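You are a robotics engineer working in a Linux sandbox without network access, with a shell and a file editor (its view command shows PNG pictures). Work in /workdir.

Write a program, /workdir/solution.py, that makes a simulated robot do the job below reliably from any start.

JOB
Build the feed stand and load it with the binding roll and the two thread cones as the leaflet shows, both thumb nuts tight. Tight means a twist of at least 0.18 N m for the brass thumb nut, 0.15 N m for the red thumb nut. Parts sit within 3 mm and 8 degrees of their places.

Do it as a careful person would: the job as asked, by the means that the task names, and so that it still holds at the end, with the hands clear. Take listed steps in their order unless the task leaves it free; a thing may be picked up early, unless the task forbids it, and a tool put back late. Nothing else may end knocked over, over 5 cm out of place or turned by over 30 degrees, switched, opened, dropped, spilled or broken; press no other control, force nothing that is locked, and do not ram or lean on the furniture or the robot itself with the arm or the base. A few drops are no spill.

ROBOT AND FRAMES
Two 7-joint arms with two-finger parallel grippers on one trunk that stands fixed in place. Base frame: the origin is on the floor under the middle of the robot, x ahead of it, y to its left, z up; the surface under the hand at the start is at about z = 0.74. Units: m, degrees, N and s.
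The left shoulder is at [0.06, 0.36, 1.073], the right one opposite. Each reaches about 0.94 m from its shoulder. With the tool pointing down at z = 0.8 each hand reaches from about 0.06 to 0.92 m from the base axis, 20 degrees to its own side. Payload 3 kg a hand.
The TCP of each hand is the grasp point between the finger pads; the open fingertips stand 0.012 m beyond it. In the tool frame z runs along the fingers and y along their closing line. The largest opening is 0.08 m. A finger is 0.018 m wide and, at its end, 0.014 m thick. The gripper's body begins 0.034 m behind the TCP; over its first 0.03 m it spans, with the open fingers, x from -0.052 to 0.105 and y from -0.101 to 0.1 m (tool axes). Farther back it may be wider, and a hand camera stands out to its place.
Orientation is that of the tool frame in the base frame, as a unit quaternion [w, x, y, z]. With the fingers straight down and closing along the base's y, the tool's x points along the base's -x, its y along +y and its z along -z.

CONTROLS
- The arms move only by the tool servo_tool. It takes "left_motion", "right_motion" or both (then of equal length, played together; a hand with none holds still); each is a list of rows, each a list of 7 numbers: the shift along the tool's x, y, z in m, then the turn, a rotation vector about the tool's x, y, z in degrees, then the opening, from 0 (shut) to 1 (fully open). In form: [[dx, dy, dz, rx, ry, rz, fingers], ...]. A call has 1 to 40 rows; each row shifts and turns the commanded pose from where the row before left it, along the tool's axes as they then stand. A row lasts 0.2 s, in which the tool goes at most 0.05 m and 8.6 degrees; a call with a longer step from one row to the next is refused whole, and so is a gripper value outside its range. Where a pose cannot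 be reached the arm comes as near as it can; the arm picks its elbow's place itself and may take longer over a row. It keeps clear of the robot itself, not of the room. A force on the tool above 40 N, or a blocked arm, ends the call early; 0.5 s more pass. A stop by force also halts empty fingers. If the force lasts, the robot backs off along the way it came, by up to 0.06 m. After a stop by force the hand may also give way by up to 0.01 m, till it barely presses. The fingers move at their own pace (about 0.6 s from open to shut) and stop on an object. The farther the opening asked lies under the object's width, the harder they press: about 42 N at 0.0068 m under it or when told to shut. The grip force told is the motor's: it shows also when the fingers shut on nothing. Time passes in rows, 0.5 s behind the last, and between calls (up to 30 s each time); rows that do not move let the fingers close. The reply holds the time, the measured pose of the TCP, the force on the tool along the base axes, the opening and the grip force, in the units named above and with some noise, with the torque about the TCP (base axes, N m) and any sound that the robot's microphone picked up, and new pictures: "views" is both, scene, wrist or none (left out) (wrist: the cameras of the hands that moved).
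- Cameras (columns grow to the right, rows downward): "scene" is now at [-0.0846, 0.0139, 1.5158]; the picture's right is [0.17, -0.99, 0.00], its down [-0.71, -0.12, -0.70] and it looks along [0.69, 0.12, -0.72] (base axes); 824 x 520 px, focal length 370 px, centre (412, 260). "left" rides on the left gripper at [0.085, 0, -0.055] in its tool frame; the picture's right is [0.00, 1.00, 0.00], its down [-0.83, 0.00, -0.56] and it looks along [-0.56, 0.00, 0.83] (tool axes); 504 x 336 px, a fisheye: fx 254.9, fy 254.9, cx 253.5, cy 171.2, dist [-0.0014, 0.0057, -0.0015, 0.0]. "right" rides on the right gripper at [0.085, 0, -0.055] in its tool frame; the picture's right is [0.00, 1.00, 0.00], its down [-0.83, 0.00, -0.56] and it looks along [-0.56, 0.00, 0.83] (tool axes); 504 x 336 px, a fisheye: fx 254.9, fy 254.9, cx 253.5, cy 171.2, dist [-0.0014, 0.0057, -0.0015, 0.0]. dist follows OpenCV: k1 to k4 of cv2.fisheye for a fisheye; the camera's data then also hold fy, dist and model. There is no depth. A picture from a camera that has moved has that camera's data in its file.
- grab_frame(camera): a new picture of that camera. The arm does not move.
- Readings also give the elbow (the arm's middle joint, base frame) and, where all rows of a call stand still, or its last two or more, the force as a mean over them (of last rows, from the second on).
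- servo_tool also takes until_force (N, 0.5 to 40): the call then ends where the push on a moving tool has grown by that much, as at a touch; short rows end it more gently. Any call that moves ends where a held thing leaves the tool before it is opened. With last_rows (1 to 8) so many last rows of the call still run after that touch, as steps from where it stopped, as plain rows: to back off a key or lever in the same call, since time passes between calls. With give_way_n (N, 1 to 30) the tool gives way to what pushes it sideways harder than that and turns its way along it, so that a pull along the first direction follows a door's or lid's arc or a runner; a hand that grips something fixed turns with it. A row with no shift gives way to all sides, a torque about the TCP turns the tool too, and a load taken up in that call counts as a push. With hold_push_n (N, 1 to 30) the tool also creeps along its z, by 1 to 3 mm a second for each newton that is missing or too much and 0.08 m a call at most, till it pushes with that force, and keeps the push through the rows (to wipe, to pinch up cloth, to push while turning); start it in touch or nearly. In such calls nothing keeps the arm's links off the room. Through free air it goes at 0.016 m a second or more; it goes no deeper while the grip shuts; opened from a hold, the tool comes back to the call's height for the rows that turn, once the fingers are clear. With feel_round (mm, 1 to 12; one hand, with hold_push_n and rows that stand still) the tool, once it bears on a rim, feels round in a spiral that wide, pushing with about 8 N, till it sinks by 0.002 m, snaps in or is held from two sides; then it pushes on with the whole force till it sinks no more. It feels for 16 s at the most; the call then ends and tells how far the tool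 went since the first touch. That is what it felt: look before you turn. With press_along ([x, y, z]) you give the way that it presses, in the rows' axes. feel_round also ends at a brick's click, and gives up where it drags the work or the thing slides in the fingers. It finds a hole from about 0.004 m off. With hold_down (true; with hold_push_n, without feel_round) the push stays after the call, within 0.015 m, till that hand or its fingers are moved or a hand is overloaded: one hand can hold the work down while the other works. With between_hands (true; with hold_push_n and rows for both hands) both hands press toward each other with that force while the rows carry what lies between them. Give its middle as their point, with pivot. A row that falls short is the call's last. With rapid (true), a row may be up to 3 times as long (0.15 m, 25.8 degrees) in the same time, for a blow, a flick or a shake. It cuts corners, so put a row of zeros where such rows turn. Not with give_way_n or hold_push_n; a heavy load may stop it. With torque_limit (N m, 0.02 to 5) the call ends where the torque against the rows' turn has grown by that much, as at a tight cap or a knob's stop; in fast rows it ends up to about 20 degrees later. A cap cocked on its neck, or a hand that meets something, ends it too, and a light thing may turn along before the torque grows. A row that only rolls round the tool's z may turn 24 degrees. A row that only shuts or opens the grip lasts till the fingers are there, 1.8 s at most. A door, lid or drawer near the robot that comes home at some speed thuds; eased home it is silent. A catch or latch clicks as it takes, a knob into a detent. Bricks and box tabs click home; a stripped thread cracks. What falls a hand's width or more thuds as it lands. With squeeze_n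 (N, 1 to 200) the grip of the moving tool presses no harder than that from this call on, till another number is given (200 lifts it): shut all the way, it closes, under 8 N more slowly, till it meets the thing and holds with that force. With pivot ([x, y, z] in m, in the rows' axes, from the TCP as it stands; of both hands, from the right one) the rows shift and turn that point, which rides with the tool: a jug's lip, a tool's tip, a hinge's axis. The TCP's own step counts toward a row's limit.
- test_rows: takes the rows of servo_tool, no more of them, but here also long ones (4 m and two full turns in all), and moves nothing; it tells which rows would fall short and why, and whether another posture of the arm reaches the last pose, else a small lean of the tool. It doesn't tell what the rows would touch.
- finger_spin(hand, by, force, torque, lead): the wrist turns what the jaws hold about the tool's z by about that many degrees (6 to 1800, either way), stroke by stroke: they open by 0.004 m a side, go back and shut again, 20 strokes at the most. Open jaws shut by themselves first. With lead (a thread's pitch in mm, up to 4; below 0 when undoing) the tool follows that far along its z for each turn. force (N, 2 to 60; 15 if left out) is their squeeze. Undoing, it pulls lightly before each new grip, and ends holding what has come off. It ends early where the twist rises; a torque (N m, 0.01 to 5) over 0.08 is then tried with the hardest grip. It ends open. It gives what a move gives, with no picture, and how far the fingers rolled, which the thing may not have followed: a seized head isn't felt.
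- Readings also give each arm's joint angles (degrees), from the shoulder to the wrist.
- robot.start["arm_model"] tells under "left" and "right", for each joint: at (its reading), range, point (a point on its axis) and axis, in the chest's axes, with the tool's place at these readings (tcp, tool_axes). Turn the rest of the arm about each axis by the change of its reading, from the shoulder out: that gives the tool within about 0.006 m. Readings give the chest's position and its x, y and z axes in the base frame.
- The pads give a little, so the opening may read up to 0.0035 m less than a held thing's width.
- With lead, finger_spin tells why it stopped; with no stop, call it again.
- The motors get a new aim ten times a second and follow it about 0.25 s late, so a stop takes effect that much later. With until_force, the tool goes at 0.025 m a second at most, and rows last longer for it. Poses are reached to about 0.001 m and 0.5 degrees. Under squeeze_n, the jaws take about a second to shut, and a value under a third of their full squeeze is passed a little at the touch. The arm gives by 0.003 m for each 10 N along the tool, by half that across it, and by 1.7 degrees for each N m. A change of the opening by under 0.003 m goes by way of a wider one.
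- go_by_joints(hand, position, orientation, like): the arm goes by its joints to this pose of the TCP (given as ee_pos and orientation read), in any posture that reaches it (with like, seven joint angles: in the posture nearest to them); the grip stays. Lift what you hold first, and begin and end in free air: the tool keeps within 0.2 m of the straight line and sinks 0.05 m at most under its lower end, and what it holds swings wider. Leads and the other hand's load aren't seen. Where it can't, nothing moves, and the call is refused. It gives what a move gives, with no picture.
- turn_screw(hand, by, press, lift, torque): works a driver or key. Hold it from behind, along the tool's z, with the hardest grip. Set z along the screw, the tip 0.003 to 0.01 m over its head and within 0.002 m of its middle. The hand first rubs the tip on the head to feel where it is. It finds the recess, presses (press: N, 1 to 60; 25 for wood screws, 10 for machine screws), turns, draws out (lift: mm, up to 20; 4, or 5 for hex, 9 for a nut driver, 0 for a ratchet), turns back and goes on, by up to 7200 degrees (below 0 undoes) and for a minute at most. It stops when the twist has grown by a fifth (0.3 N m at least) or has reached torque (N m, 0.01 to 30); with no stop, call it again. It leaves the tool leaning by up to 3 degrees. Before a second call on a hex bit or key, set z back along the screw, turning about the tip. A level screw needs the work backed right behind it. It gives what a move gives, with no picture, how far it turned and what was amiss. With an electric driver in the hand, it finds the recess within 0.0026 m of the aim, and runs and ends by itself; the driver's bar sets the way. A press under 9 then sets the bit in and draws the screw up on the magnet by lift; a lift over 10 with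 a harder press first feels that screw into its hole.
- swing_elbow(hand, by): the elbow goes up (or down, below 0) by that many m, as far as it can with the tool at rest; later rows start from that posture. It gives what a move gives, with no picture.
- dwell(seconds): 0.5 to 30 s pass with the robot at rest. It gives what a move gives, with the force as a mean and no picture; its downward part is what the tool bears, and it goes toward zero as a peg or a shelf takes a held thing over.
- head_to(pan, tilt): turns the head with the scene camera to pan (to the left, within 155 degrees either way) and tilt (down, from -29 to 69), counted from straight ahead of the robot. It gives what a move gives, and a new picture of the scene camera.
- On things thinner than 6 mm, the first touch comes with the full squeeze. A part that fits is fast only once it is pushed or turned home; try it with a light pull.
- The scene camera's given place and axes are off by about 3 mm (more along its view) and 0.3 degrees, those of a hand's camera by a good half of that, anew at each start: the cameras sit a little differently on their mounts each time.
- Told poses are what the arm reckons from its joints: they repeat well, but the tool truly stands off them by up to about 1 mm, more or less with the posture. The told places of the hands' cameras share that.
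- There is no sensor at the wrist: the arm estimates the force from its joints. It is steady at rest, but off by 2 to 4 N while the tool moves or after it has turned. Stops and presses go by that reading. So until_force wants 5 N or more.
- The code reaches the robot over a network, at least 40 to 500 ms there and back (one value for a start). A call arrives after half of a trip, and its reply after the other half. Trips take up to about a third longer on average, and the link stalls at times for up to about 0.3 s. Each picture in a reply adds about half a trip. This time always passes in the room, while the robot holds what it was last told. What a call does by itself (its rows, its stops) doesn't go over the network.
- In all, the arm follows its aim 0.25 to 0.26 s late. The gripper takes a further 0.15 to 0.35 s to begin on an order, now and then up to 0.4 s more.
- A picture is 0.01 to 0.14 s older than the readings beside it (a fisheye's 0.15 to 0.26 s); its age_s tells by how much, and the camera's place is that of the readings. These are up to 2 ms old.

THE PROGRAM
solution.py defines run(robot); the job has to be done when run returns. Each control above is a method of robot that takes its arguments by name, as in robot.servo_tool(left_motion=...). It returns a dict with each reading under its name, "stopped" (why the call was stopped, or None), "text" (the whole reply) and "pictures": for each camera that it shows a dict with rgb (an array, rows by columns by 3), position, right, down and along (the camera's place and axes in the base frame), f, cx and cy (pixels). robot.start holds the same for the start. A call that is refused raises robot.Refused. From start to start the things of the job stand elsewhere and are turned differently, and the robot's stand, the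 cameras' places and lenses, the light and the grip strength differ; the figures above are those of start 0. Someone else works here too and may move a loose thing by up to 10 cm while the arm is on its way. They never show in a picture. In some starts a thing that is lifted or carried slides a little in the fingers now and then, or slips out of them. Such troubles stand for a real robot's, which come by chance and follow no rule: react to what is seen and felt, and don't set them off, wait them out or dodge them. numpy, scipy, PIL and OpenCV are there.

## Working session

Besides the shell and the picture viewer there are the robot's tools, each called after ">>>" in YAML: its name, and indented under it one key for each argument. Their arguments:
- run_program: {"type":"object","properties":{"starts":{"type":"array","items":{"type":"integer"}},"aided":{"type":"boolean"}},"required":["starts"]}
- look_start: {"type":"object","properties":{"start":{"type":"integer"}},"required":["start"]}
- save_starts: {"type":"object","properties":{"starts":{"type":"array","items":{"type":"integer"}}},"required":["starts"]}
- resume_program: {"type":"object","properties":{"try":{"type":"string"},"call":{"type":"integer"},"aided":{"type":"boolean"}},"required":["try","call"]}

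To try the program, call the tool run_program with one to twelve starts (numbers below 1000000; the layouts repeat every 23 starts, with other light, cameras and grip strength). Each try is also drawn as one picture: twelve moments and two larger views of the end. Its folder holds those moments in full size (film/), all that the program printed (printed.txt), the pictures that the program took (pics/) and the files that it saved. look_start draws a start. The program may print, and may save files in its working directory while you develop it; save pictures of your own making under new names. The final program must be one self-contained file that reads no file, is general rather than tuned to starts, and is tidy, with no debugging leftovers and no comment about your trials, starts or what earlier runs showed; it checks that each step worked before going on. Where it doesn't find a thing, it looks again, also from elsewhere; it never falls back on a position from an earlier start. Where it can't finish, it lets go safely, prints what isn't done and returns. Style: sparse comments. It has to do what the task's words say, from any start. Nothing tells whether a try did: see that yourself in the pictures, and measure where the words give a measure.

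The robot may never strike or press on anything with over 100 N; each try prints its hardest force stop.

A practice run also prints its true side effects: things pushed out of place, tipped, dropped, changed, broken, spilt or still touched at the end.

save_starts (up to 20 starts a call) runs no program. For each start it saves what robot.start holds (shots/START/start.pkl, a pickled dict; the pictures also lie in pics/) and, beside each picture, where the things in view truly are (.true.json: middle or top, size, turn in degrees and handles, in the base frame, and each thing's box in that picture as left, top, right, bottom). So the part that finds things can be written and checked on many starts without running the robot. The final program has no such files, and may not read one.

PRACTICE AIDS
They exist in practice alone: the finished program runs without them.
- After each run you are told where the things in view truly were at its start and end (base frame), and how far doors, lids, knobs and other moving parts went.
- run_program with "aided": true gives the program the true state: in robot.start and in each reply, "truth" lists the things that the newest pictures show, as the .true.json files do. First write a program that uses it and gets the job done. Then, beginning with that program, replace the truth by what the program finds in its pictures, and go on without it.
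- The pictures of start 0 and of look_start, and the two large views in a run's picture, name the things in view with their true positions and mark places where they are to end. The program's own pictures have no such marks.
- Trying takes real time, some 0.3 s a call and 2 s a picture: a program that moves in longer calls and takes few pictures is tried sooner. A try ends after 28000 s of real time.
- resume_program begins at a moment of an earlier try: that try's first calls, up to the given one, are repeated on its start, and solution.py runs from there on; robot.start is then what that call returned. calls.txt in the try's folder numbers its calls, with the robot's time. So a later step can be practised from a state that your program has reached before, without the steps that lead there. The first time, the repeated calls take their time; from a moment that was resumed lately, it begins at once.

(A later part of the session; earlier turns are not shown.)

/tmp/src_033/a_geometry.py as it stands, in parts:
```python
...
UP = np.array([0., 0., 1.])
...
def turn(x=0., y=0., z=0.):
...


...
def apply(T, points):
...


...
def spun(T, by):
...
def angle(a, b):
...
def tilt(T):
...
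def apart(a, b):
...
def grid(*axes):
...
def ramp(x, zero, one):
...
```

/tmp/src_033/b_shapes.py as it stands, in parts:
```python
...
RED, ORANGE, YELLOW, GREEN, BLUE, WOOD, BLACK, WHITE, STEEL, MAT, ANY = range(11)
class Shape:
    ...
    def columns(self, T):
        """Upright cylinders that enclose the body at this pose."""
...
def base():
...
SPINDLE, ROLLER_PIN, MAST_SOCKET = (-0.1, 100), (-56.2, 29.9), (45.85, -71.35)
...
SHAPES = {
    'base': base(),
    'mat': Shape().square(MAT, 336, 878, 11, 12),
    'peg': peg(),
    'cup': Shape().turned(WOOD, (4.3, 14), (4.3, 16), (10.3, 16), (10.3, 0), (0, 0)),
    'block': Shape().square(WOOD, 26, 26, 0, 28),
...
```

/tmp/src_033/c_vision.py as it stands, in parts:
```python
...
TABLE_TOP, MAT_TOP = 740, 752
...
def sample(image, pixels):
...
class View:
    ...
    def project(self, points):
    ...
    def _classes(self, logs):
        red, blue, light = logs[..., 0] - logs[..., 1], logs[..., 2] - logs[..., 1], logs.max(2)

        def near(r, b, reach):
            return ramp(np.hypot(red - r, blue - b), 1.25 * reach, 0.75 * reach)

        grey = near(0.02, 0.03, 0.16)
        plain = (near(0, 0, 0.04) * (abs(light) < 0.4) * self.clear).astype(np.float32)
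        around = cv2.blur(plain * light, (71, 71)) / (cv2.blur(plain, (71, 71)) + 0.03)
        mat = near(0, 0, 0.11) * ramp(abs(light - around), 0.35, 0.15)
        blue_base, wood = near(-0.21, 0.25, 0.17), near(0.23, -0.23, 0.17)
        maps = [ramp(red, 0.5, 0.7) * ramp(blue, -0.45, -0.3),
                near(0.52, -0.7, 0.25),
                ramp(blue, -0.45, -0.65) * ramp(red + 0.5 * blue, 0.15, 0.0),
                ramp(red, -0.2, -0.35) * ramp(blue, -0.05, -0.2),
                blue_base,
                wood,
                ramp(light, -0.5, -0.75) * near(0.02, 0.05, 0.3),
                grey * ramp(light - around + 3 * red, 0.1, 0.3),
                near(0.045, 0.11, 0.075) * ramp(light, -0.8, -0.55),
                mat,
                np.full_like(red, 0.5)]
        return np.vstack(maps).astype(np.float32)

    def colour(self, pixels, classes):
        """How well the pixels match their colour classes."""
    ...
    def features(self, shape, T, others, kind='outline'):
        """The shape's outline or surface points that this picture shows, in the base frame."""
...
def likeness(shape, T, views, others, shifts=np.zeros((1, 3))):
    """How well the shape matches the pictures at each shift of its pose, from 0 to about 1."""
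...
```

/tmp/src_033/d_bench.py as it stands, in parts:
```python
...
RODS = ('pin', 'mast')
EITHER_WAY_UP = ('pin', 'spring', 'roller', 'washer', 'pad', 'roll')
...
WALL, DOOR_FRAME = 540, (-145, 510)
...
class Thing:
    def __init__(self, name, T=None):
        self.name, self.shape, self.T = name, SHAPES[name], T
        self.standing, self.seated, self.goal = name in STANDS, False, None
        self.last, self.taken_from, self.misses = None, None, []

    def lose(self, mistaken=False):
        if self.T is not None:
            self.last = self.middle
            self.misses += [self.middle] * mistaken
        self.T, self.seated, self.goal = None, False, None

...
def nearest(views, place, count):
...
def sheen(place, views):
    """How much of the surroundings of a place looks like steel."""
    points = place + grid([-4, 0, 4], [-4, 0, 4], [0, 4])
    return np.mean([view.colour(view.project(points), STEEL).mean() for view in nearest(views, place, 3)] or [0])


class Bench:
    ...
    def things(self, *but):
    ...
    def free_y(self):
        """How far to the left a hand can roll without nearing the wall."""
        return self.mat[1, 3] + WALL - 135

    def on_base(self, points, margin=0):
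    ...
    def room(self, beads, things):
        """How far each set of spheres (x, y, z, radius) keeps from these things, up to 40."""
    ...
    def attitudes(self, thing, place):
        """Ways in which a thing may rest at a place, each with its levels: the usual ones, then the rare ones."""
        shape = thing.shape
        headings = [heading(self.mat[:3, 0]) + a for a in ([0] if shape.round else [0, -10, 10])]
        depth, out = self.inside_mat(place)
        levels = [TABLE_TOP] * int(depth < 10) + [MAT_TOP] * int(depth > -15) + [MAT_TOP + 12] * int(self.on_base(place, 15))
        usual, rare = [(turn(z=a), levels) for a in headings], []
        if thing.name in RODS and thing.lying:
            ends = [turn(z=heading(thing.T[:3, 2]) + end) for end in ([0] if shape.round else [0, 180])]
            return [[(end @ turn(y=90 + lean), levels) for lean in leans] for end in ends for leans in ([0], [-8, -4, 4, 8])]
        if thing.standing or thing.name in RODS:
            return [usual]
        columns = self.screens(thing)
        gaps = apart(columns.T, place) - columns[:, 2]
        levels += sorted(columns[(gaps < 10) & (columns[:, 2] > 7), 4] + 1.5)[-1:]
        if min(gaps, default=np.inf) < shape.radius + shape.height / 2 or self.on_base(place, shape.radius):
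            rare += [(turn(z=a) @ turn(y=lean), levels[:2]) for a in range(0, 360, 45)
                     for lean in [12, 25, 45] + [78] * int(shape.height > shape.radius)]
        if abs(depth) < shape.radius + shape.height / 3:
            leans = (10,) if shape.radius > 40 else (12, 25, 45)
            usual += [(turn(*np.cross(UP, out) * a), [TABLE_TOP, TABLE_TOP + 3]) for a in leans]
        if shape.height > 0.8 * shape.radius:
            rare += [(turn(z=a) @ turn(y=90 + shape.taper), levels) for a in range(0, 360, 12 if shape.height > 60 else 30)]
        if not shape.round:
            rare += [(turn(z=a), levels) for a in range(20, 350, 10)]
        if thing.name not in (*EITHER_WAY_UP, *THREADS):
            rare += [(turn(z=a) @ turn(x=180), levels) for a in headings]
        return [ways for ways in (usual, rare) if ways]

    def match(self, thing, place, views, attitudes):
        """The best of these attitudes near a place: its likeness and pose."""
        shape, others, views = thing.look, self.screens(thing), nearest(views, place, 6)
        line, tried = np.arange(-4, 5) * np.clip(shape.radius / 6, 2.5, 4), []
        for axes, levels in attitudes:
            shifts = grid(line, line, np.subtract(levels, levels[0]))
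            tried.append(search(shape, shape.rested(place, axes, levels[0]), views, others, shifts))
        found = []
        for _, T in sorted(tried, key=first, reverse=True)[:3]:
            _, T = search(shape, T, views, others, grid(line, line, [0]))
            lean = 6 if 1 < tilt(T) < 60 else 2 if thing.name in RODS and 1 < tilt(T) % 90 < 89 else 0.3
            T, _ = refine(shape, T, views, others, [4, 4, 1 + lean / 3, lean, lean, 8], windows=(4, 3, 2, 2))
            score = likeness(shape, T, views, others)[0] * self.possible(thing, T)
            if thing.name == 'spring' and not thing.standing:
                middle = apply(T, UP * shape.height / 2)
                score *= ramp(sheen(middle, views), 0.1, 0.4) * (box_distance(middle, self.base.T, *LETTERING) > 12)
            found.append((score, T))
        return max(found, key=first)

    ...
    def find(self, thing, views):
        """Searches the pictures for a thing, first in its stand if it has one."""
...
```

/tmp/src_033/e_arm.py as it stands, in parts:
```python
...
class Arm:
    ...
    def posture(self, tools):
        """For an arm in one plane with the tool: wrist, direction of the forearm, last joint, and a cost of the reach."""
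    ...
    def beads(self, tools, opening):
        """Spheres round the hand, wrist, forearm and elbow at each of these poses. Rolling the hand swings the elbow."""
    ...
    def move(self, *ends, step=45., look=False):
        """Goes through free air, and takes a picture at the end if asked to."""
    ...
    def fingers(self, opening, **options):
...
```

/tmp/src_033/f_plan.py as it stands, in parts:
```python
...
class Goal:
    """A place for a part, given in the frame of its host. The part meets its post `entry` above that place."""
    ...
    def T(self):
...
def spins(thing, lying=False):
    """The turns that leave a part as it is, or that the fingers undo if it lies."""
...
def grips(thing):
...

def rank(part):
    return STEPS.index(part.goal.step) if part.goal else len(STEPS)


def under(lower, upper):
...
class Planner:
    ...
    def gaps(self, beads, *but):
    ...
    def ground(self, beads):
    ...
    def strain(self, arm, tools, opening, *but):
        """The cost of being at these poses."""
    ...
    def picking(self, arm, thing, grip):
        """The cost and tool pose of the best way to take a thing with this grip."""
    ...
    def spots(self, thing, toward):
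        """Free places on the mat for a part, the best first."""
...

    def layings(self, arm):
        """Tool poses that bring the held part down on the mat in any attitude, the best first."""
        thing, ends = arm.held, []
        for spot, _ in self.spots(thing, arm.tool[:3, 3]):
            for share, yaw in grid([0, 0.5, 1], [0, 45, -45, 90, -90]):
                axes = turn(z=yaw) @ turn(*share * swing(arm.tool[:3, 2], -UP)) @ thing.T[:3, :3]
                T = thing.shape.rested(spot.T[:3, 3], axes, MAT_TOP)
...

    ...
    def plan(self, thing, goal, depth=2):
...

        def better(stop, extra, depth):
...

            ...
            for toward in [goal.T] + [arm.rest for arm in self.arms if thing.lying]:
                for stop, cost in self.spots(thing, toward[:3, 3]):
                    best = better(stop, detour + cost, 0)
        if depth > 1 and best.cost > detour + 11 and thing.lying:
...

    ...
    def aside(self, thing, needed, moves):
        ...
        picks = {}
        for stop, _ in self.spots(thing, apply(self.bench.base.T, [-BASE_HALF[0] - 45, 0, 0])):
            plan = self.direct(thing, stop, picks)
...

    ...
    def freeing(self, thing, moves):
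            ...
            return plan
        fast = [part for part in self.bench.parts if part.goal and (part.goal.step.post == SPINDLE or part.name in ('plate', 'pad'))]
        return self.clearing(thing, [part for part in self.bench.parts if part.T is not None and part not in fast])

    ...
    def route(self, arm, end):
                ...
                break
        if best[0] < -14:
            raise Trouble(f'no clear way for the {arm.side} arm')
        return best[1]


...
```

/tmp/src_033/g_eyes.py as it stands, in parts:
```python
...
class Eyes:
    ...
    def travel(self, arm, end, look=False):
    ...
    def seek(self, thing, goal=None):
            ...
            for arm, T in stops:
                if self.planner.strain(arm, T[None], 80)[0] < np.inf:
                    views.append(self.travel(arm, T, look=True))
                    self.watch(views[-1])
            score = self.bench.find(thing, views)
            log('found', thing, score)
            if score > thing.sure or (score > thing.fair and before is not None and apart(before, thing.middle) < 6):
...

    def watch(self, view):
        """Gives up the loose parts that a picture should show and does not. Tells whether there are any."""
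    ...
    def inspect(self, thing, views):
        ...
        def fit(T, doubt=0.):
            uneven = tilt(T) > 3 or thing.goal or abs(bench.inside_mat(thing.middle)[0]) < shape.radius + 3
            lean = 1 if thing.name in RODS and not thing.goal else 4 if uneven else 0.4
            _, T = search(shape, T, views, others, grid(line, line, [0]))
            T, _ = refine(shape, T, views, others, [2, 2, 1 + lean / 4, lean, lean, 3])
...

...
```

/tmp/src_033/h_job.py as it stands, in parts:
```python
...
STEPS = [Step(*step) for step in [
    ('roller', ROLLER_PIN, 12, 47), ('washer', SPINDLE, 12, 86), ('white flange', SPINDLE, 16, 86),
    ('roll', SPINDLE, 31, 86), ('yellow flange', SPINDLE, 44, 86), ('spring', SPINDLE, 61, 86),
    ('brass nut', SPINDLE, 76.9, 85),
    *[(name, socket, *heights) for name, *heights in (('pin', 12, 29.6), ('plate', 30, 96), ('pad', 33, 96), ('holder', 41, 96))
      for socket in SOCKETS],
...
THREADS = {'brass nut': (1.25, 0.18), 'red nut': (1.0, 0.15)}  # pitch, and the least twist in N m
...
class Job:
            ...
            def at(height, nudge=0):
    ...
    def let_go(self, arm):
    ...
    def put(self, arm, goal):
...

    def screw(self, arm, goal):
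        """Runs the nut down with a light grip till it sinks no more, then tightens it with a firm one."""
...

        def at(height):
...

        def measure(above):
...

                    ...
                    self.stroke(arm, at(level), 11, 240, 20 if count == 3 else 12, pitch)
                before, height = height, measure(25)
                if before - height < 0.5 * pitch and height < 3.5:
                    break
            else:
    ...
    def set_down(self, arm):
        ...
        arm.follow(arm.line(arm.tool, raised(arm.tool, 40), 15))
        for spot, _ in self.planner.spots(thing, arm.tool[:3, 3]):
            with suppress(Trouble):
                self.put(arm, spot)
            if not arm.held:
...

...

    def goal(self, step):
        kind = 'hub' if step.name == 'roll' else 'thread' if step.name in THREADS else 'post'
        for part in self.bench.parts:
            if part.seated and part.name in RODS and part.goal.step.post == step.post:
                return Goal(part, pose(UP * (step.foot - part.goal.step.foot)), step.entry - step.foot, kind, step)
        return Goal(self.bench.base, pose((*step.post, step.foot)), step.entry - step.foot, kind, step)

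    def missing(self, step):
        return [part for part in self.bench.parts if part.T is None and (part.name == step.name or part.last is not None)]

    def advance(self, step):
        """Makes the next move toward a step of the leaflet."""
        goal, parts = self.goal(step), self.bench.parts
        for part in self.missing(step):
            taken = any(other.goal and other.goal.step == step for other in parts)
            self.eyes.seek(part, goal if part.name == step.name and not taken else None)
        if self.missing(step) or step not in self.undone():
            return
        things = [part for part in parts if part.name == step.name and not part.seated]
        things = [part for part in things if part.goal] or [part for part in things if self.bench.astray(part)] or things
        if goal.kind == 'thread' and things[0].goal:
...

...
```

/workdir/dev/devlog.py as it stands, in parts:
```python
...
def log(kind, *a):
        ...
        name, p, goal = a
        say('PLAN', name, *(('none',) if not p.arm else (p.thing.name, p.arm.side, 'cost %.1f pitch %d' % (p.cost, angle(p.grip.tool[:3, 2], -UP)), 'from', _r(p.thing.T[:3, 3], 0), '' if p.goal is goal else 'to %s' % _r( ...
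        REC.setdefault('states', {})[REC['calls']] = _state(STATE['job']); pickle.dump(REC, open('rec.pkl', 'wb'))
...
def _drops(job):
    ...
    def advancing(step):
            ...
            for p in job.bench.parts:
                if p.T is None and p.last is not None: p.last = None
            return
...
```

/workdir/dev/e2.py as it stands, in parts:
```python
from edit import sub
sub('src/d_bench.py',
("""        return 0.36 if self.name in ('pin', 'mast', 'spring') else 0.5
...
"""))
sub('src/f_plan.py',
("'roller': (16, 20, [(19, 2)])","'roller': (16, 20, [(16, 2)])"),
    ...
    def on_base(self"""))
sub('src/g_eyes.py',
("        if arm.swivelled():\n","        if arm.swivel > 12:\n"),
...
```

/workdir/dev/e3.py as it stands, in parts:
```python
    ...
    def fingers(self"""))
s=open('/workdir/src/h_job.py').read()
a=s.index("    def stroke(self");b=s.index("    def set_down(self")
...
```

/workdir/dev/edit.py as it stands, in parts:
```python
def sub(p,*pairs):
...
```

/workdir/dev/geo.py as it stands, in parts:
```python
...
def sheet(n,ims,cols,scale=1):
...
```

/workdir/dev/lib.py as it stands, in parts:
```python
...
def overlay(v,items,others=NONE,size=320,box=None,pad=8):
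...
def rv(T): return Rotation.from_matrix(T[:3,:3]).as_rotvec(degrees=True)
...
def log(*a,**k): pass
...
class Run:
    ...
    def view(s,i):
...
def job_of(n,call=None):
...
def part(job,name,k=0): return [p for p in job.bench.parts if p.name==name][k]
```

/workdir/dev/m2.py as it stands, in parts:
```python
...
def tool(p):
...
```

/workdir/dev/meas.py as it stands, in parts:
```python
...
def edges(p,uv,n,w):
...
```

```bash
cd /workdir/dev; OMP_NUM_THREADS=1 python t93.py 033_10 622 guide 2>&1 | head -24; sed -n '/FORCED DROP guide/,$p' ../runs/033_start10/log.txt | cut -c1-150 | head -14; sed -n '/FORCED DROP mast/,$p' ../runs/033_start17/log.txt | cut -c1-150 | head -24
```

```text
Traceback (most recent call last):
  File "/workdir/dev/t93.py", line 3, in <module>
    t=[p for p in b.parts if p.name==sys.argv[3] and p.T is not None and p.last is not None][0]
      ~~~~~~~~~~~~~~~~~~~~~~~~~~~~~~~~~~~~~~~~~~~~~~~~~~~~~~~~~~~~~~~~~~~~~~~~~~~~~~~~~~~~~~^^^
IndexError: list index out of range
 613  2002 FORCED DROP guide [861.9, 131.3, 859.0]
 613  2002 TROUBLE dropped
 618  2020 found guide 0.72 [852.1, 132.6, 772.6] t179 False
 622  2041 found guide 0.69 [852.3, 132.7, 752.0] t0 False
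 622  2041 PLAN guide none
 622  2041 TROUBLE there is no way to take the guide
 627  2069 found guide 0.67 [715.6, 177.0, 764.0] t0 False
 631  2088 found guide 0.69 [716.0, 176.2, 764.0] t0 False
 631  2088 PLAN guide none
 631  2088 TROUBLE there is no way to take the guide
 638  2126 found guide 0.75 [714.3, 138.2, 764.0] t0 False
 638  2126 PLAN guide none
 638  2126 TROUBLE there is no way to take the guide
 643  2150 found guide 0.76 [724.8, 149.9, 764.0] t0 False
 323   779 FORCED DROP mast [673.1, -84.6, 1028.8]
 323   779 TROUBLE dropped
 328   792 streak 0.42961287839371765 [np.float64(0.8772579189752069), np.float64(0.8093816830653028), np.float64(0.8260732189130413), np.float64(0.79
 328   792 found mast 0.88 [590.3, -142.2, 758.0] t89 False
 328   792 PLAN black cone black cone right cost 2.5 pitch 25 from [922.0, -302.0, 740.0] 
 329   802   inspect black cone [-0.1, 0.5, -0.4] [-0.1, -0.1, 0.2] score 0.86 share 0.18 TRUE-est [-0.1, 0.1, 0.0] tilt 0
 330   805   inspect black cone [0.1, -0.0, -0.1] [-0.1, -0.0, 0.1] score 0.45 share 0.05 TRUE-est [66.9, -64.0, 0.1] tilt 0
 335   822 found black cone 0.95 [989.4, -365.5, 740.0] t0 False
 335   822 PLAN black cone none
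 335   822 TROUBLE there is no way to take the black cone
 340   841 found black cone 0.68 [989.3, -365.2, 740.0] t0 False
 347   871 found black cone 0.67 [989.6, -365.2, 740.0] t0 False
 347   871 PLAN black cone none
 347   871 TROUBLE there is no way to take the black cone
 353   906 found black cone 0.67 [989.2, -365.3, 740.0] t0 False
 360   935 found black cone 0.66 [989.5, -365.3, 740.0] t0 False
 360   935 PLAN black cone none
 360   935 TROUBLE there is no way to take the black cone
 366   969 found black cone 0.67 [989.0, -365.3, 740.0] t0 False
 373   998 found black cone 0.67 [989.4, -365.2, 740.0] t0 False
 373   998 PLAN black cone none
 373   998 TROUBLE there is no way to take the black cone
 379  1036 found black cone 0.67 [989.3, -365.2, 740.0] t0 False
 386  1066 found black cone 0.67 [989.5, -365.1, 740.0] t0 False
```

```bash
cd /workdir/dev; cat > t101.py <<'EOF'
from lib import *
job=job_of('033_10',622);b=job.bench;P=job.planner;r=Run('033_10')
t=part(job,'guide');V=[r.view(i) for i in sorted(r.files) if 613<i<=622]
print(b.find(t,V),t.T[:3,3],rv(t.T),[(s.name,np.round(s.T[:3,3])) for s in b.stands if apart(s.T[:3,3],t.T[:3,3])<120])
for g in grips(t)[:24]:
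    out=[]
    for arm in job.arms:
        tools=t.T@spins(t,t.lying)@g.tool;be=arm.beads(tools,g.opening)
        out.append([np.round(x,1).tolist() for x in (arm.posture(tools)[3][0],P.gaps(be,t)[0],P.ground(be)[0],b.room(be,[t])[0],P.picking(arm,t,g)[0])])
    print('pitch %d'%angle(g.tool[:3,2],-UP),out)
sheet('show',[overlay(v,[(t.shape,t.T)],size=400,pad=30) for v in nearest(V,t.middle,3)],3)
EOF
OMP_NUM_THREADS=1 python t101.py 2>&1 | head -30; grep -n "PLAN mast" ../runs/033_start17/log.txt | cut -c1-150 | head
```

```text
0.7233210049058267 [852.42312731 132.63211492 772.68625779] [179.50339195 -12.36374852   0.33205156] [('peg', array([863., 132., 764.]))]
pitch 123 [[inf, -45.1, -60.2, -2.7, inf], [inf, -69.9, -49.6, -2.7, inf]]
pitch 123 [[inf, -56.0, -2.5, 5.2, inf], [inf, -63.2, -2.5, 5.2, inf]]
pitch 123 [[inf, -85.3, -14.5, 5.2, inf], [inf, -63.2, -14.5, 5.2, inf]]
pitch 123 [[inf, -45.1, -60.2, -2.7, inf], [inf, -69.9, -49.6, -2.7, inf]]
pitch 135 [[inf, -39.9, -6.8, 3.4, inf], [inf, -47.5, -12.9, 3.4, inf]]
pitch 135 [[inf, -56.0, -2.5, 5.6, inf], [inf, -56.0, -2.5, 5.6, inf]]
pitch 135 [[inf, -88.7, -14.5, 5.6, inf], [inf, -56.0, -14.5, 5.6, inf]]
pitch 135 [[inf, -39.9, -14.5, 3.4, inf], [inf, -47.5, -14.5, 3.4, inf]]
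263: 483  1534 PLAN mast none
271: 502  1599 PLAN mast none
277: 515  1644 PLAN mast none
281: 522  1668 PLAN mast none
287: 534  1713 PLAN mast holder right cost 0.1 pitch 0 from [677.0, 37.0, 792.0] to [665.0, -180.0, 752.0]
308: 564  1796 PLAN mast none
314: 578  1842 PLAN mast mast right cost 9.8 pitch 100 from [591.0, 25.0, 766.0] FETCH
320: 596  1893 PLAN mast mast left cost 8.7 pitch 100 from [577.0, -5.0, 758.0] FETCH
326: 610  1930 PLAN mast none
332: 622  1975 PLAN mast none
```

View /workdir/pics/show.png

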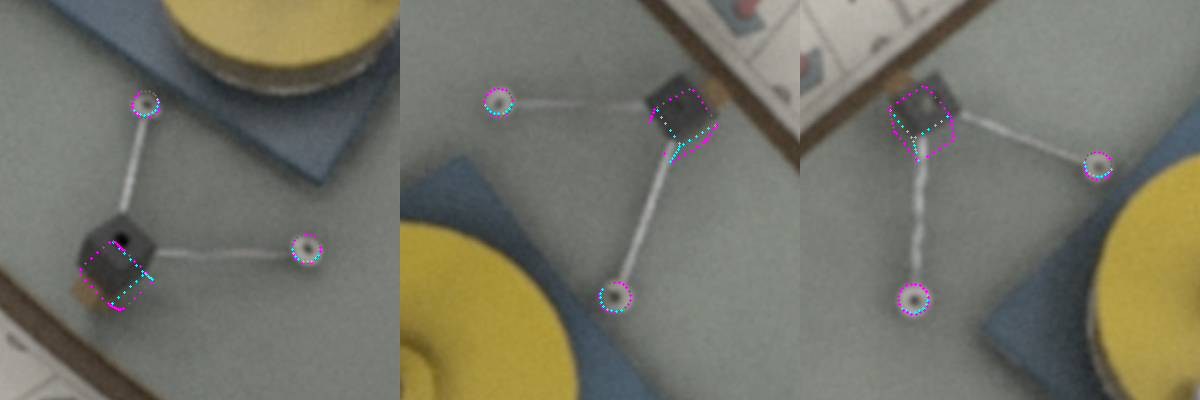

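```bash
cd /workdir; for d in runs/033_*; do echo "$d: $(grep -E 'SKIPPED' $d/log.txt | awk '{print $4,$5}' | tr '\n' ',') | $(grep -E 'FORCED DROP mast' $d/log.txt | cut -c12-)"; sed -n '/FORCED DROP mast/,$p' $d/log.txt | grep -E "found mast|PLAN .*mast|TROUBLE" | cut -c1-130 | head -9; done | head -90
```

```text
runs/033_start0: pad ,pad , | 
runs/033_start10: spring ,pad ,pad ,guide , | 
runs/033_start12: white flange,pad ,pad , | 
runs/033_start13: yellow flange, | FORCED DROP mast [793.6, -174.0, 1015.0]
 565  1442 TROUBLE dropped
 570  1456 found mast 0.62 [793.4, -174.0, 752.0] t0 False
 570  1456 PLAN mast mast right cost 0.6 pitch 0 from [793.0, -174.0, 752.0] 
 615  1550 TROUBLE the red nut would not go to its place
runs/033_start15:  | FORCED DROP mast [845.6, -338.3, 993.7]
 420   975 TROUBLE dropped
 425   988 found mast 0.65 [844.9, -337.8, 752.0] t0 False
 425   988 PLAN holder mast right cost 0.8 pitch 0 from [845.0, -338.0, 752.0] to [575.0, 60.0, 752.0]
 475  1128 TROUBLE dropped
 487  1176 TROUBLE the base is not where it was
 526  1258 PLAN mast mast right cost 0.4 pitch 0 from [575.0, 60.0, 752.0] 
 551  1311 TROUBLE dropped
 570  1360 TROUBLE the guide does not sit in its place
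runs/033_start17: spring ,black cone,mast , | FORCED DROP mast [673.1, -84.6, 1028.8]
 323   779 TROUBLE dropped
 328   792 found mast 0.88 [590.3, -142.2, 758.0] t89 False
 335   822 TROUBLE there is no way to take the black cone
 347   871 TROUBLE there is no way to take the black cone
 360   935 TROUBLE there is no way to take the black cone
 373   998 TROUBLE there is no way to take the black cone
 386  1066 TROUBLE there is no way to take the black cone
 399  1137 TROUBLE there is no way to take the black cone
 412  1210 TROUBLE there is no way to take the black cone
runs/033_start2: roller ,brass nut, | FORCED DROP mast [845.1, -388.1, 1013.1]
 611  2096 TROUBLE dropped
 616  2110 found mast 0.67 [845.6, -388.1, 752.0] t0 False
 616  2110 PLAN mast mast right cost 0.9 pitch 0 from [846.0, -388.0, 752.0] 
 640  2162 TROUBLE dropped
 645  2180 TROUBLE there is no way to take the guide
 684  2289 TROUBLE the guide would not go to its place
 701  2334 TROUBLE the guide would not go to its place
 732  2406 TROUBLE the guide does not sit in its place
runs/033_start20: spring ,pin , | FORCED DROP mast [844.8, -388.5, 1015.0]
 693  3148 TROUBLE dropped
 700  3171 found mast 0.66 [845.0, -389.3, 752.0] t0 False
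 700  3171 PLAN mast mast right cost 0.9 pitch 0 from [845.0, -389.0, 752.0] 
 739  3270 TROUBLE dropped
runs/033_start3: spring , | FORCED DROP mast [845.1, -288.4, 985.1]
 432  1133 TROUBLE dropped
 437  1146 found mast 0.71 [845.0, -288.6, 752.0] t0 False
 437  1146 PLAN mast mast right cost 1.0 pitch 9 from [845.0, -289.0, 752.0] 
 478  1235 TROUBLE dropped
runs/033_start4: pad ,pad ,red nut, | 
runs/033_start7: pad ,pad , | 
runs/033_start8: pad ,pad , | 
```

```bash
cd /workdir; cat > /tmp/ed1.py <<'EOF'
import sys; sys.path.insert(0,'/workdir/dev')
from edit import sub
sub('src/d_bench.py',
("""        self.last, self.taken_from, self.misses = None, None, []
""","""        self.last, self.taken_from, self.sought, self.misses = None, None, False, []
"""),
("""            self.last = self.middle
""","""            self.last, self.sought = self.middle, False
"""),
('''    points = place + grid([-4, 0, 4], [-4, 0, 4], [0, 4])
    return np.mean([view.colour(view.project(points), STEEL).mean() for view in nearest(views, place, 3)] or [0])
''','''    points = place + grid([-4, 0, 4], [-4, 0, 4], [0, 4])
    seen = [(view, view.project(points)) for view in nearest(views, place, 3)]
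    return np.mean([view.colour(pixels, STEEL) + view.colour(pixels, WHITE) / 3 for view, pixels in seen] or [0])
'''),
("ramp(sheen(middle, views), 0.1, 0.4)","ramp(sheen(middle, views), 0.06, 0.2)"),
("""for end in ends for leans in ([0], [-8, -4, 4, 8])]""","""for end in ends for leans in ([0], [-15, -8, -4, 4, 8, 15])]"""),
("""        levels += sorted(columns[(gaps < 10) & (columns[:, 2] > 7), 4] + 1.5)[-1:]
        if min(gaps, default=np.inf) < shape.radius + shape.height / 2 or self.on_base(place, shape.radius):
            rare += [(turn(z=a) @ turn(y=lean), levels[:2]) for a in range(0, 360, 45)
                     for lean in [12, 25, 45] + [78] * int(shape.height > shape.radius)]
""","""        tops = [[top + 1.5] for top in sorted(columns[(gaps < 10) & (columns[:, 2] > 7), 4])[-1:]]
        usual += [(turn(z=a), top) for a in headings for top in tops]
        if min(gaps, default=np.inf) < shape.radius + shape.height / 2 or self.on_base(place, shape.radius):
            rare += [(turn(z=a) @ turn(y=lean) @ turn(z=headings[0] - a), levels) for a in range(0, 360, 45)
                     for lean in [12, 25, 45] + [78] * int(shape.height > shape.radius)]
"""),
("""            rare += [(turn(z=a) @ turn(y=90 + shape.taper), levels) for a in range(0, 360, 12 if shape.height > 60 else 30)]
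""","""            rare += [(turn(z=a) @ turn(y=90 + shape.taper), heights) for heights in [levels] + tops
                     for a in range(0, 360, 12 if shape.height > 60 else 30)]
"""),
("""        if thing.name not in (*EITHER_WAY_UP, *THREADS):
            rare += [(turn(z=a) @ turn(x=180), levels) for a in headings]
""","""        if thing.last is not None and shape.radius > 24:
            rare += [(turn(z=headings[0]), MAT_TOP + np.array([18, 6, 12, 24, 30]))]
"""),
)
sub('src/f_plan.py',
('''def rank(part):
    return STEPS.index(part.goal.step) if part.goal else len(STEPS)
''','''def rank(part):
    """Parts come off from the highest rank down. A pin is drawn out of its plate and pad."""
    return STEPS.index(part.goal.step) + 4.5 * (part.name == 'pin') if part.goal else len(STEPS)
'''),
('''    def layings(self, arm):''','''    def stops(self, thing, toward):
        """Places where a part can stand meanwhile. A pin stands only in a cup."""
        if thing.name != 'pin':
            return self.spots(thing, toward)
        return [(Goal(None, cup.T, cup.shape.height, 'post'), 0) for cup in self.bench.stands if cup.name == 'cup'
                and self.bench.room(np.array([[*apply(cup.T, 30 * UP), 1]]), self.bench.things(thing, cup)) > 0]

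    def layings(self, arm):'''),
("""                for stop, cost in self.spots(thing, toward[:3, 3]):
                    best = better(stop, detour + cost, 0)""","""                for stop, cost in self.stops(thing, toward[:3, 3]):
                    best = better(stop, detour + cost, 0)"""),
("""        for stop, _ in self.spots(thing, apply(self.bench.base.T""","""        for stop, _ in self.stops(thing, apply(self.bench.base.T"""),
("""        fast = [part for part in self.bench.parts if part.goal and (part.goal.step.post == SPINDLE or part.name in ('plate', 'pad'))]
""","""        fast = [part for part in self.bench.parts if part.goal and part.goal.step.post == SPINDLE]
"""),
("""        if best[0] < -14:
""","""        if best[0] < -14:
            arm.bumps.append(end)
"""),
)
sub('src/g_eyes.py',
("""                if self.planner.strain(arm, T[None], 80)[0] < np.inf:
                    views.append(self.travel(arm, T, look=True))
                    self.watch(views[-1])
""","""                if self.planner.strain(arm, T[None], 80)[0] < np.inf:
                    with suppress(Trouble):
                        views.append(self.travel(arm, T, look=True))
                        self.watch(views[-1])
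"""),
("""            lean = 1 if thing.name in RODS and not thing.goal else 4 if uneven else 0.4
""","""            lean = 1 if thing.name in RODS and not thing.goal and not 3 < tilt(T) % 90 < 87 else 4 if uneven else 0.4
"""),
)
sub('src/h_job.py',
("""        for spot, _ in self.planner.spots(thing, arm.tool[:3, 3]):
            with suppress(Trouble):
                self.put(arm, spot)""","""        for stop, _ in self.planner.stops(thing, arm.tool[:3, 3]):
            with suppress(Trouble):
                self.put(arm, stop)"""),
("""    def goal(self, step):
        kind = 'hub' if step.name == 'roll' else 'thread' if step.name in THREADS else 'post'
        for part in self.bench.parts:
            if part.seated and part.name in RODS and part.goal.step.post == step.post:
""","""    def goal(self, step, upright=False):
        \"\"\"A step's place on its pin or mast as that leans, or as if it stood upright.\"\"\"
        kind = 'hub' if step.name == 'roll' else 'thread' if step.name in THREADS else 'post'
        for part in self.bench.parts:
            if part.seated and part.name in RODS and part.goal.step.post == step.post and not upright:
"""),
("""                before, height = height, measure(25)
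""","""                goal = self.goal(goal.step, upright=True)
                before, height = height, measure(25)
"""),
("""            measure(25)
            arm.move(at(height + 45))
""","""            if goal.step.post == MAST_SOCKET:
                self.straighten(arm, at(height))
            measure(25)
            arm.move(at(height + 45))
"""),
("""    def screw(self, arm, goal):""","""    def straighten(self, arm, tool):
        \"\"\"Pinches the nut lightly from two sides, since the twist can cock the mast in its socket.\"\"\"
        for roll in (90, 0):
            arm.move(spun(tool, roll))
            arm.fingers(0, squeeze_n=11)
            self.let_go(arm)

    def screw(self, arm, goal):"""),
("""    def missing(self, step):
        return [part for part in self.bench.parts if part.T is None and (part.name == step.name or part.last is not None)]
""","""    def missing(self, step):
        \"\"\"The parts to look for: any that is newly lost, and the step's own while none is at hand.\"\"\"
        parts = self.bench.parts
        needed = all(part.T is None or part.seated for part in parts if part.name == step.name)
        return [part for part in parts if part.T is None and (not part.sought or (needed and part.name == step.name))]
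"""),
("""            taken = any(other.goal and other.goal.step == step for other in parts)
""","""            part.sought, taken = True, any(other.goal and other.goal.step == step for other in parts)
"""),
("""        things = [part for part in parts if part.name == step.name and not part.seated]
""","""        things = [part for part in parts if part.name == step.name and part.T is not None and not part.seated]
"""),
)
EOF
python /tmp/ed1.py; sed -i 's/if p.T is None and p.last is not None: p.last = None/if p.T is None: p.sought = True/' dev/devlog.py; python build.py; cd dev; cat t10.py t10s.py | head -50; cat t19.py | head -40; cat resume.py
```

```text
2044 lines
from lib import *
import time
out={}
for k in map(int,sys.argv[1:]):
    d,V=calibrated(k);b=Bench();b.base.T=d['base'];b.mat=pose([715.5,59.5+d['off'],740])
    views=V['left'][:5]+V['right'][:5]
    for t in b.parts:
        t0=time.time();f=b.find(t,views)
        out.setdefault(t.name,[]).append((k,f,true_err(d,t.name,t.T) if f else (999,0),tilt(t.T) if f else 0,t.standing,time.time()-t0))
    pickle.dump((b.base.T,b.mat,[(t.T,t.standing) for t in b.parts]),open('/workdir/dev/found%d.pkl'%k,'wb'))
pickle.dump(out,open('/tmp/det%s.pkl'%sys.argv[1],'wb'))
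import pickle,glob,numpy as np
O={}
for f in glob.glob('/tmp/det*.pkl'):
    for n,l in pickle.load(open(f,'rb')).items(): O.setdefault(n,[]).extend(l)
for n,L in O.items():
    bad=['%d:%.2f e%d t%d/%d'%(k,f,e[0],t,e[1]) for k,f,e,t,st,_ in L if e[0]>4.5 or abs(t-e[1])>5]
    b=[x[1] for x in L]
    print('%-13s %.2f..%.2f med %.2f st %d %.1fs'%(n,min(b),max(b),np.median(b),sum(x[4] for x in L),np.mean([x[5] for x in L])),bad)
from lib import *
import time
def goals(b):
    on=lambda at,z,e,kind='post': Goal(b.base,pose((*at,z)),e-z,kind)
    yield 'roller',on(ROLLER_PIN,12,47)
    yield 'washer',on(SPINDLE,12,86)
    yield 'white flange',on(SPINDLE,16,86)
    yield 'roll',on(SPINDLE,31,86,'hub')
    yield 'yellow flange',on(SPINDLE,44,86)
    yield 'spring',on(SPINDLE,61,86)
    yield 'brass nut',on(SPINDLE,78.3,86,'thread')
    for s in SOCKETS: yield 'pin',on(s,12,29.6)
    for n,z in (('plate',30),('pad',33),('holder',41)):
        for s in SOCKETS: yield n,on(s,z,96)
    yield 'black cone',on(SOCKETS[0],41,96)
    yield 'red cone',on(SOCKETS[1],41,96)
    yield 'mast',on(MAST_SOCKET,12,42)
    yield 'guide',on(MAST_SOCKET,161,180)
    yield 'red nut',on(MAST_SOCKET,183,192.5,'thread')
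for k in map(int,sys.argv[1:]):
    b=bench_of(k);arms=[Arm(Fake,s) for s in ('left','right')];P=Planner(b,arms);t0=time.time();out=[]
    for name,goal in goals(b):
        for it in range(8):
            cands=[t for t in b.parts if t.name==name and not t.seated]
            plan=P.next_move(cands,goal)
            if not plan.arm:
                pickle.dump((b,goal),open('/tmp/stuck%d.pkl'%k,'wb'))
                out.append('**%s NONE**'%name);t=cands[0];t.T=goal.T;t.seated=True;t.standing=False;break
            if not plan.goal: out.append('**%s FETCH**'%name);t=plan.thing;t.T=goal.T;t.seated=True;break
            t=plan.thing;c,turns,h=P.placing(plan.arm,t,plan.grip.tool,plan.grip.width,plan.goal or goal)
            pitch=angle(plan.grip.tool[:3,2],-UP)
            if plan.cost>2.5 or plan.goal is not goal or len(sys.argv)==2: out.append('%s:%s%s c%.1f p%d h%d'%(t.name,plan.arm.side[0],'' if plan.goal is goal else '>'+plan.goal.kind+str(plan.goal.T[:2,3].round().astype(int).tolist()),plan.cost,pitch,h))
            if t.standing: b.stands.append(Thing(STANDS[t.name],t.T));t.standing=False
            t.T=plan.goal.T@turns
            if plan.goal is goal:
                t.seated=True
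                if name=='roll': t.T=raised(goal.T,-12)
                break
    print(k,'%ds'%(time.time()-t0),' | '.join(out),flush=True)
"""resume.py run call : dev build that starts from the state logged at this call"""
import sys,pickle,os
os.system('cd /workdir; python build.py')
S=pickle.load(open('/workdir/runs/%s/rec.pkl'%sys.argv[1].replace('_','_start'),'rb'))['states'][int(sys.argv[2])]
open('/workdir/solution.py','a').write('\nRESUME = %r\n'%pickle.dumps(S)+' '.join(sys.argv[3:])+'\n')
```

```bash
cd /workdir; python - <<'EOF'
import sys; sys.path.insert(0,'/workdir/dev')
from edit import sub
sub('src/d_bench.py',("""        \"\"\"How far to the left a hand can roll without nearing the wall.\"\"\"
        return self.mat[1, 3] + WALL - 135""","""        \"\"\"How far to the left a hand can roll without nearing the door frame.\"\"\"
        return self.mat[1, 3] + DOOR_FRAME[1] - 135"""))
EOF
cd dev; cat > t102.py <<'EOF'
from lib import *
r=Run('033_20');ims=[]
for f in r.fits:
    if f['name']=='plate' and f['kind']=='inspect' and f['call'] in (247,276,210):
        v=r.view(f['views'][-1]);T=f['before'];sh=SHAPES['plate']
        rows,_=v.features(sh,T,f['others'],'surface');px=v.project(rows[:,:3]);L=np.log(sample(v.image,px))
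        print(f['call'],'red',np.round(np.percentile(L[:,0]-L[:,1],[20,50,80]),2),'blue',np.round(np.percentile(L[:,2]-L[:,1],[20,50,80]),2),'light',np.round(np.percentile(L.max(1),[20,50,80]),2),'like',likeness(sh,T,[v],f['others']))
        P=apply(T,sh.edges[:,:3]);ims+=[overlay(v,[(sh,T)],f['others'],330,P,14)]
sheet('show',ims,3)
EOF
OMP_NUM_THREADS=1 python t102.py | head
```

```text
210 red [0.02 0.04 0.06] blue [0.04 0.07 0.09] light [-1.06 -1.01 -0.97] like [0.8320352]
247 red [0.04 0.04 0.05] blue [0.06 0.07 0.08] light [-0.47 -0.39 -0.35] like [0.34497122]
276 red [0.04 0.05 0.05] blue [0.06 0.07 0.07] light [-0.51 -0.42 -0.37] like [0.37039976]
```

View /workdir/pics/show.png

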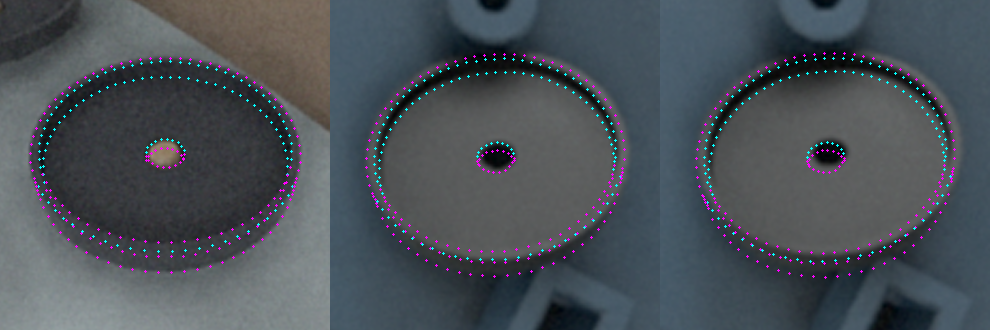

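```bash
cd /workdir; python - <<'EOF'
import sys; sys.path.insert(0,'/workdir/dev')
from edit import sub
sub('src/c_vision.py',("""        blue_base, wood = near(-0.21, 0.25, 0.17), near(0.23, -0.23, 0.17)
""","""        glare = near(0.045, 0.075, 0.045) * ramp(light, -0.2, -0.35)
"""),
("""                blue_base,
                wood,
                ramp(light, -0.5, -0.75) * near(0.02, 0.05, 0.3),
""","""                near(-0.21, 0.25, 0.17),
                near(0.23, -0.23, 0.17),
                np.maximum(ramp(light, -0.5, -0.75) * near(0.02, 0.05, 0.3), glare),
"""))
EOF
cd dev; OMP_NUM_THREADS=1 python t102.py | head; rm -f /tmp/det*.pkl; export OMP_NUM_THREADS=1; (python t10.py $(seq 23 2 45) 2>&1 | head -5) & (python t10.py $(seq 24 2 45) 2>&1 | head -5); wait; python t10s.py | cut -c1-220 | head -30; ls found*.pkl | head -3
```

```text
210 red [0.02 0.04 0.06] blue [0.04 0.07 0.09] light [-1.06 -1.01 -0.97] like [0.83291522]
247 red [0.04 0.04 0.05] blue [0.06 0.07 0.08] light [-0.47 -0.39 -0.35] like [0.6789814]
276 red [0.04 0.05 0.05] blue [0.06 0.07 0.07] light [-0.51 -0.42 -0.37] like [0.63903402]
Traceback (most recent call last):
  File "/workdir/dev/t10.py", line 5, in <module>
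    d,V=calibrated(k);b=Bench();b.base.T=d['base'];b.mat=pose([715.5,59.5+d['off'],740])
        ~~~~~~~~~~^^^
  File "/workdir/dev/lib.py", line 34, in calibrated
Traceback (most recent call last):
  File "/workdir/dev/t10.py", line 5, in <module>
    d,V=calibrated(k);b=Bench();b.base.T=d['base'];b.mat=pose([715.5,59.5+d['off'],740])
        ~~~~~~~~~~^^^
  File "/workdir/dev/lib.py", line 34, in calibrated
found0.pkl
found1.pkl
found10.pkl
```

```bash
cd /workdir/dev; export OMP_NUM_THREADS=1; (python t10.py $(seq 0 2 22) 2>&1 | head -8) & (python t10.py $(seq 1 2 22) 2>&1 | head -8); wait; python t10s.py | cut -c1-220 | head -30
```

```text
yellow flange 0.83..0.89 med 0.87 st 0 0.5s []
white flange  0.81..0.89 med 0.87 st 0 0.5s []
roll          0.90..0.96 med 0.93 st 0 0.4s []
red cone      0.79..1.02 med 0.97 st 0 2.3s []
pad           0.91..1.02 med 0.97 st 46 0.4s []
washer        1.07..1.12 med 1.11 st 23 0.4s []
plate         0.69..0.74 med 0.72 st 46 0.8s []
mast          0.75..0.87 med 0.82 st 23 0.7s []
black cone    0.85..0.97 med 0.94 st 0 0.9s []
roller        0.81..0.88 med 0.85 st 23 0.4s []
guide         0.86..0.95 med 0.90 st 23 0.9s ['10:0.87 e4 t0/0']
holder        0.70..1.00 med 0.80 st 0 1.4s ['15:0.79 e5 t95/96', '18:0.70 e4 t95/96']
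brass nut     0.82..0.98 med 0.92 st 0 0.7s ['3:0.90 e-1 t40/0', '17:0.82 e-1 t18/0', '19:0.82 e-1 t40/0', '2:0.95 e-1 t44/0', '22:0.93 e-1 t5/0']
red nut       0.75..1.01 med 0.91 st 0 0.6s ['5:0.88 e-1 t38/0', '11:0.90 e-1 t9/0', '15:0.91 e-1 t41/0', '19:0.87 e-1 t10/0', '0:0.90 e-1 t6/0', '6:0.97 e-1 t37/0', '22:0.91 e-1 t7/0']
pin           0.82..0.91 med 0.88 st 46 0.5s []
spring        0.56..0.81 med 0.66 st 23 0.6s []
```

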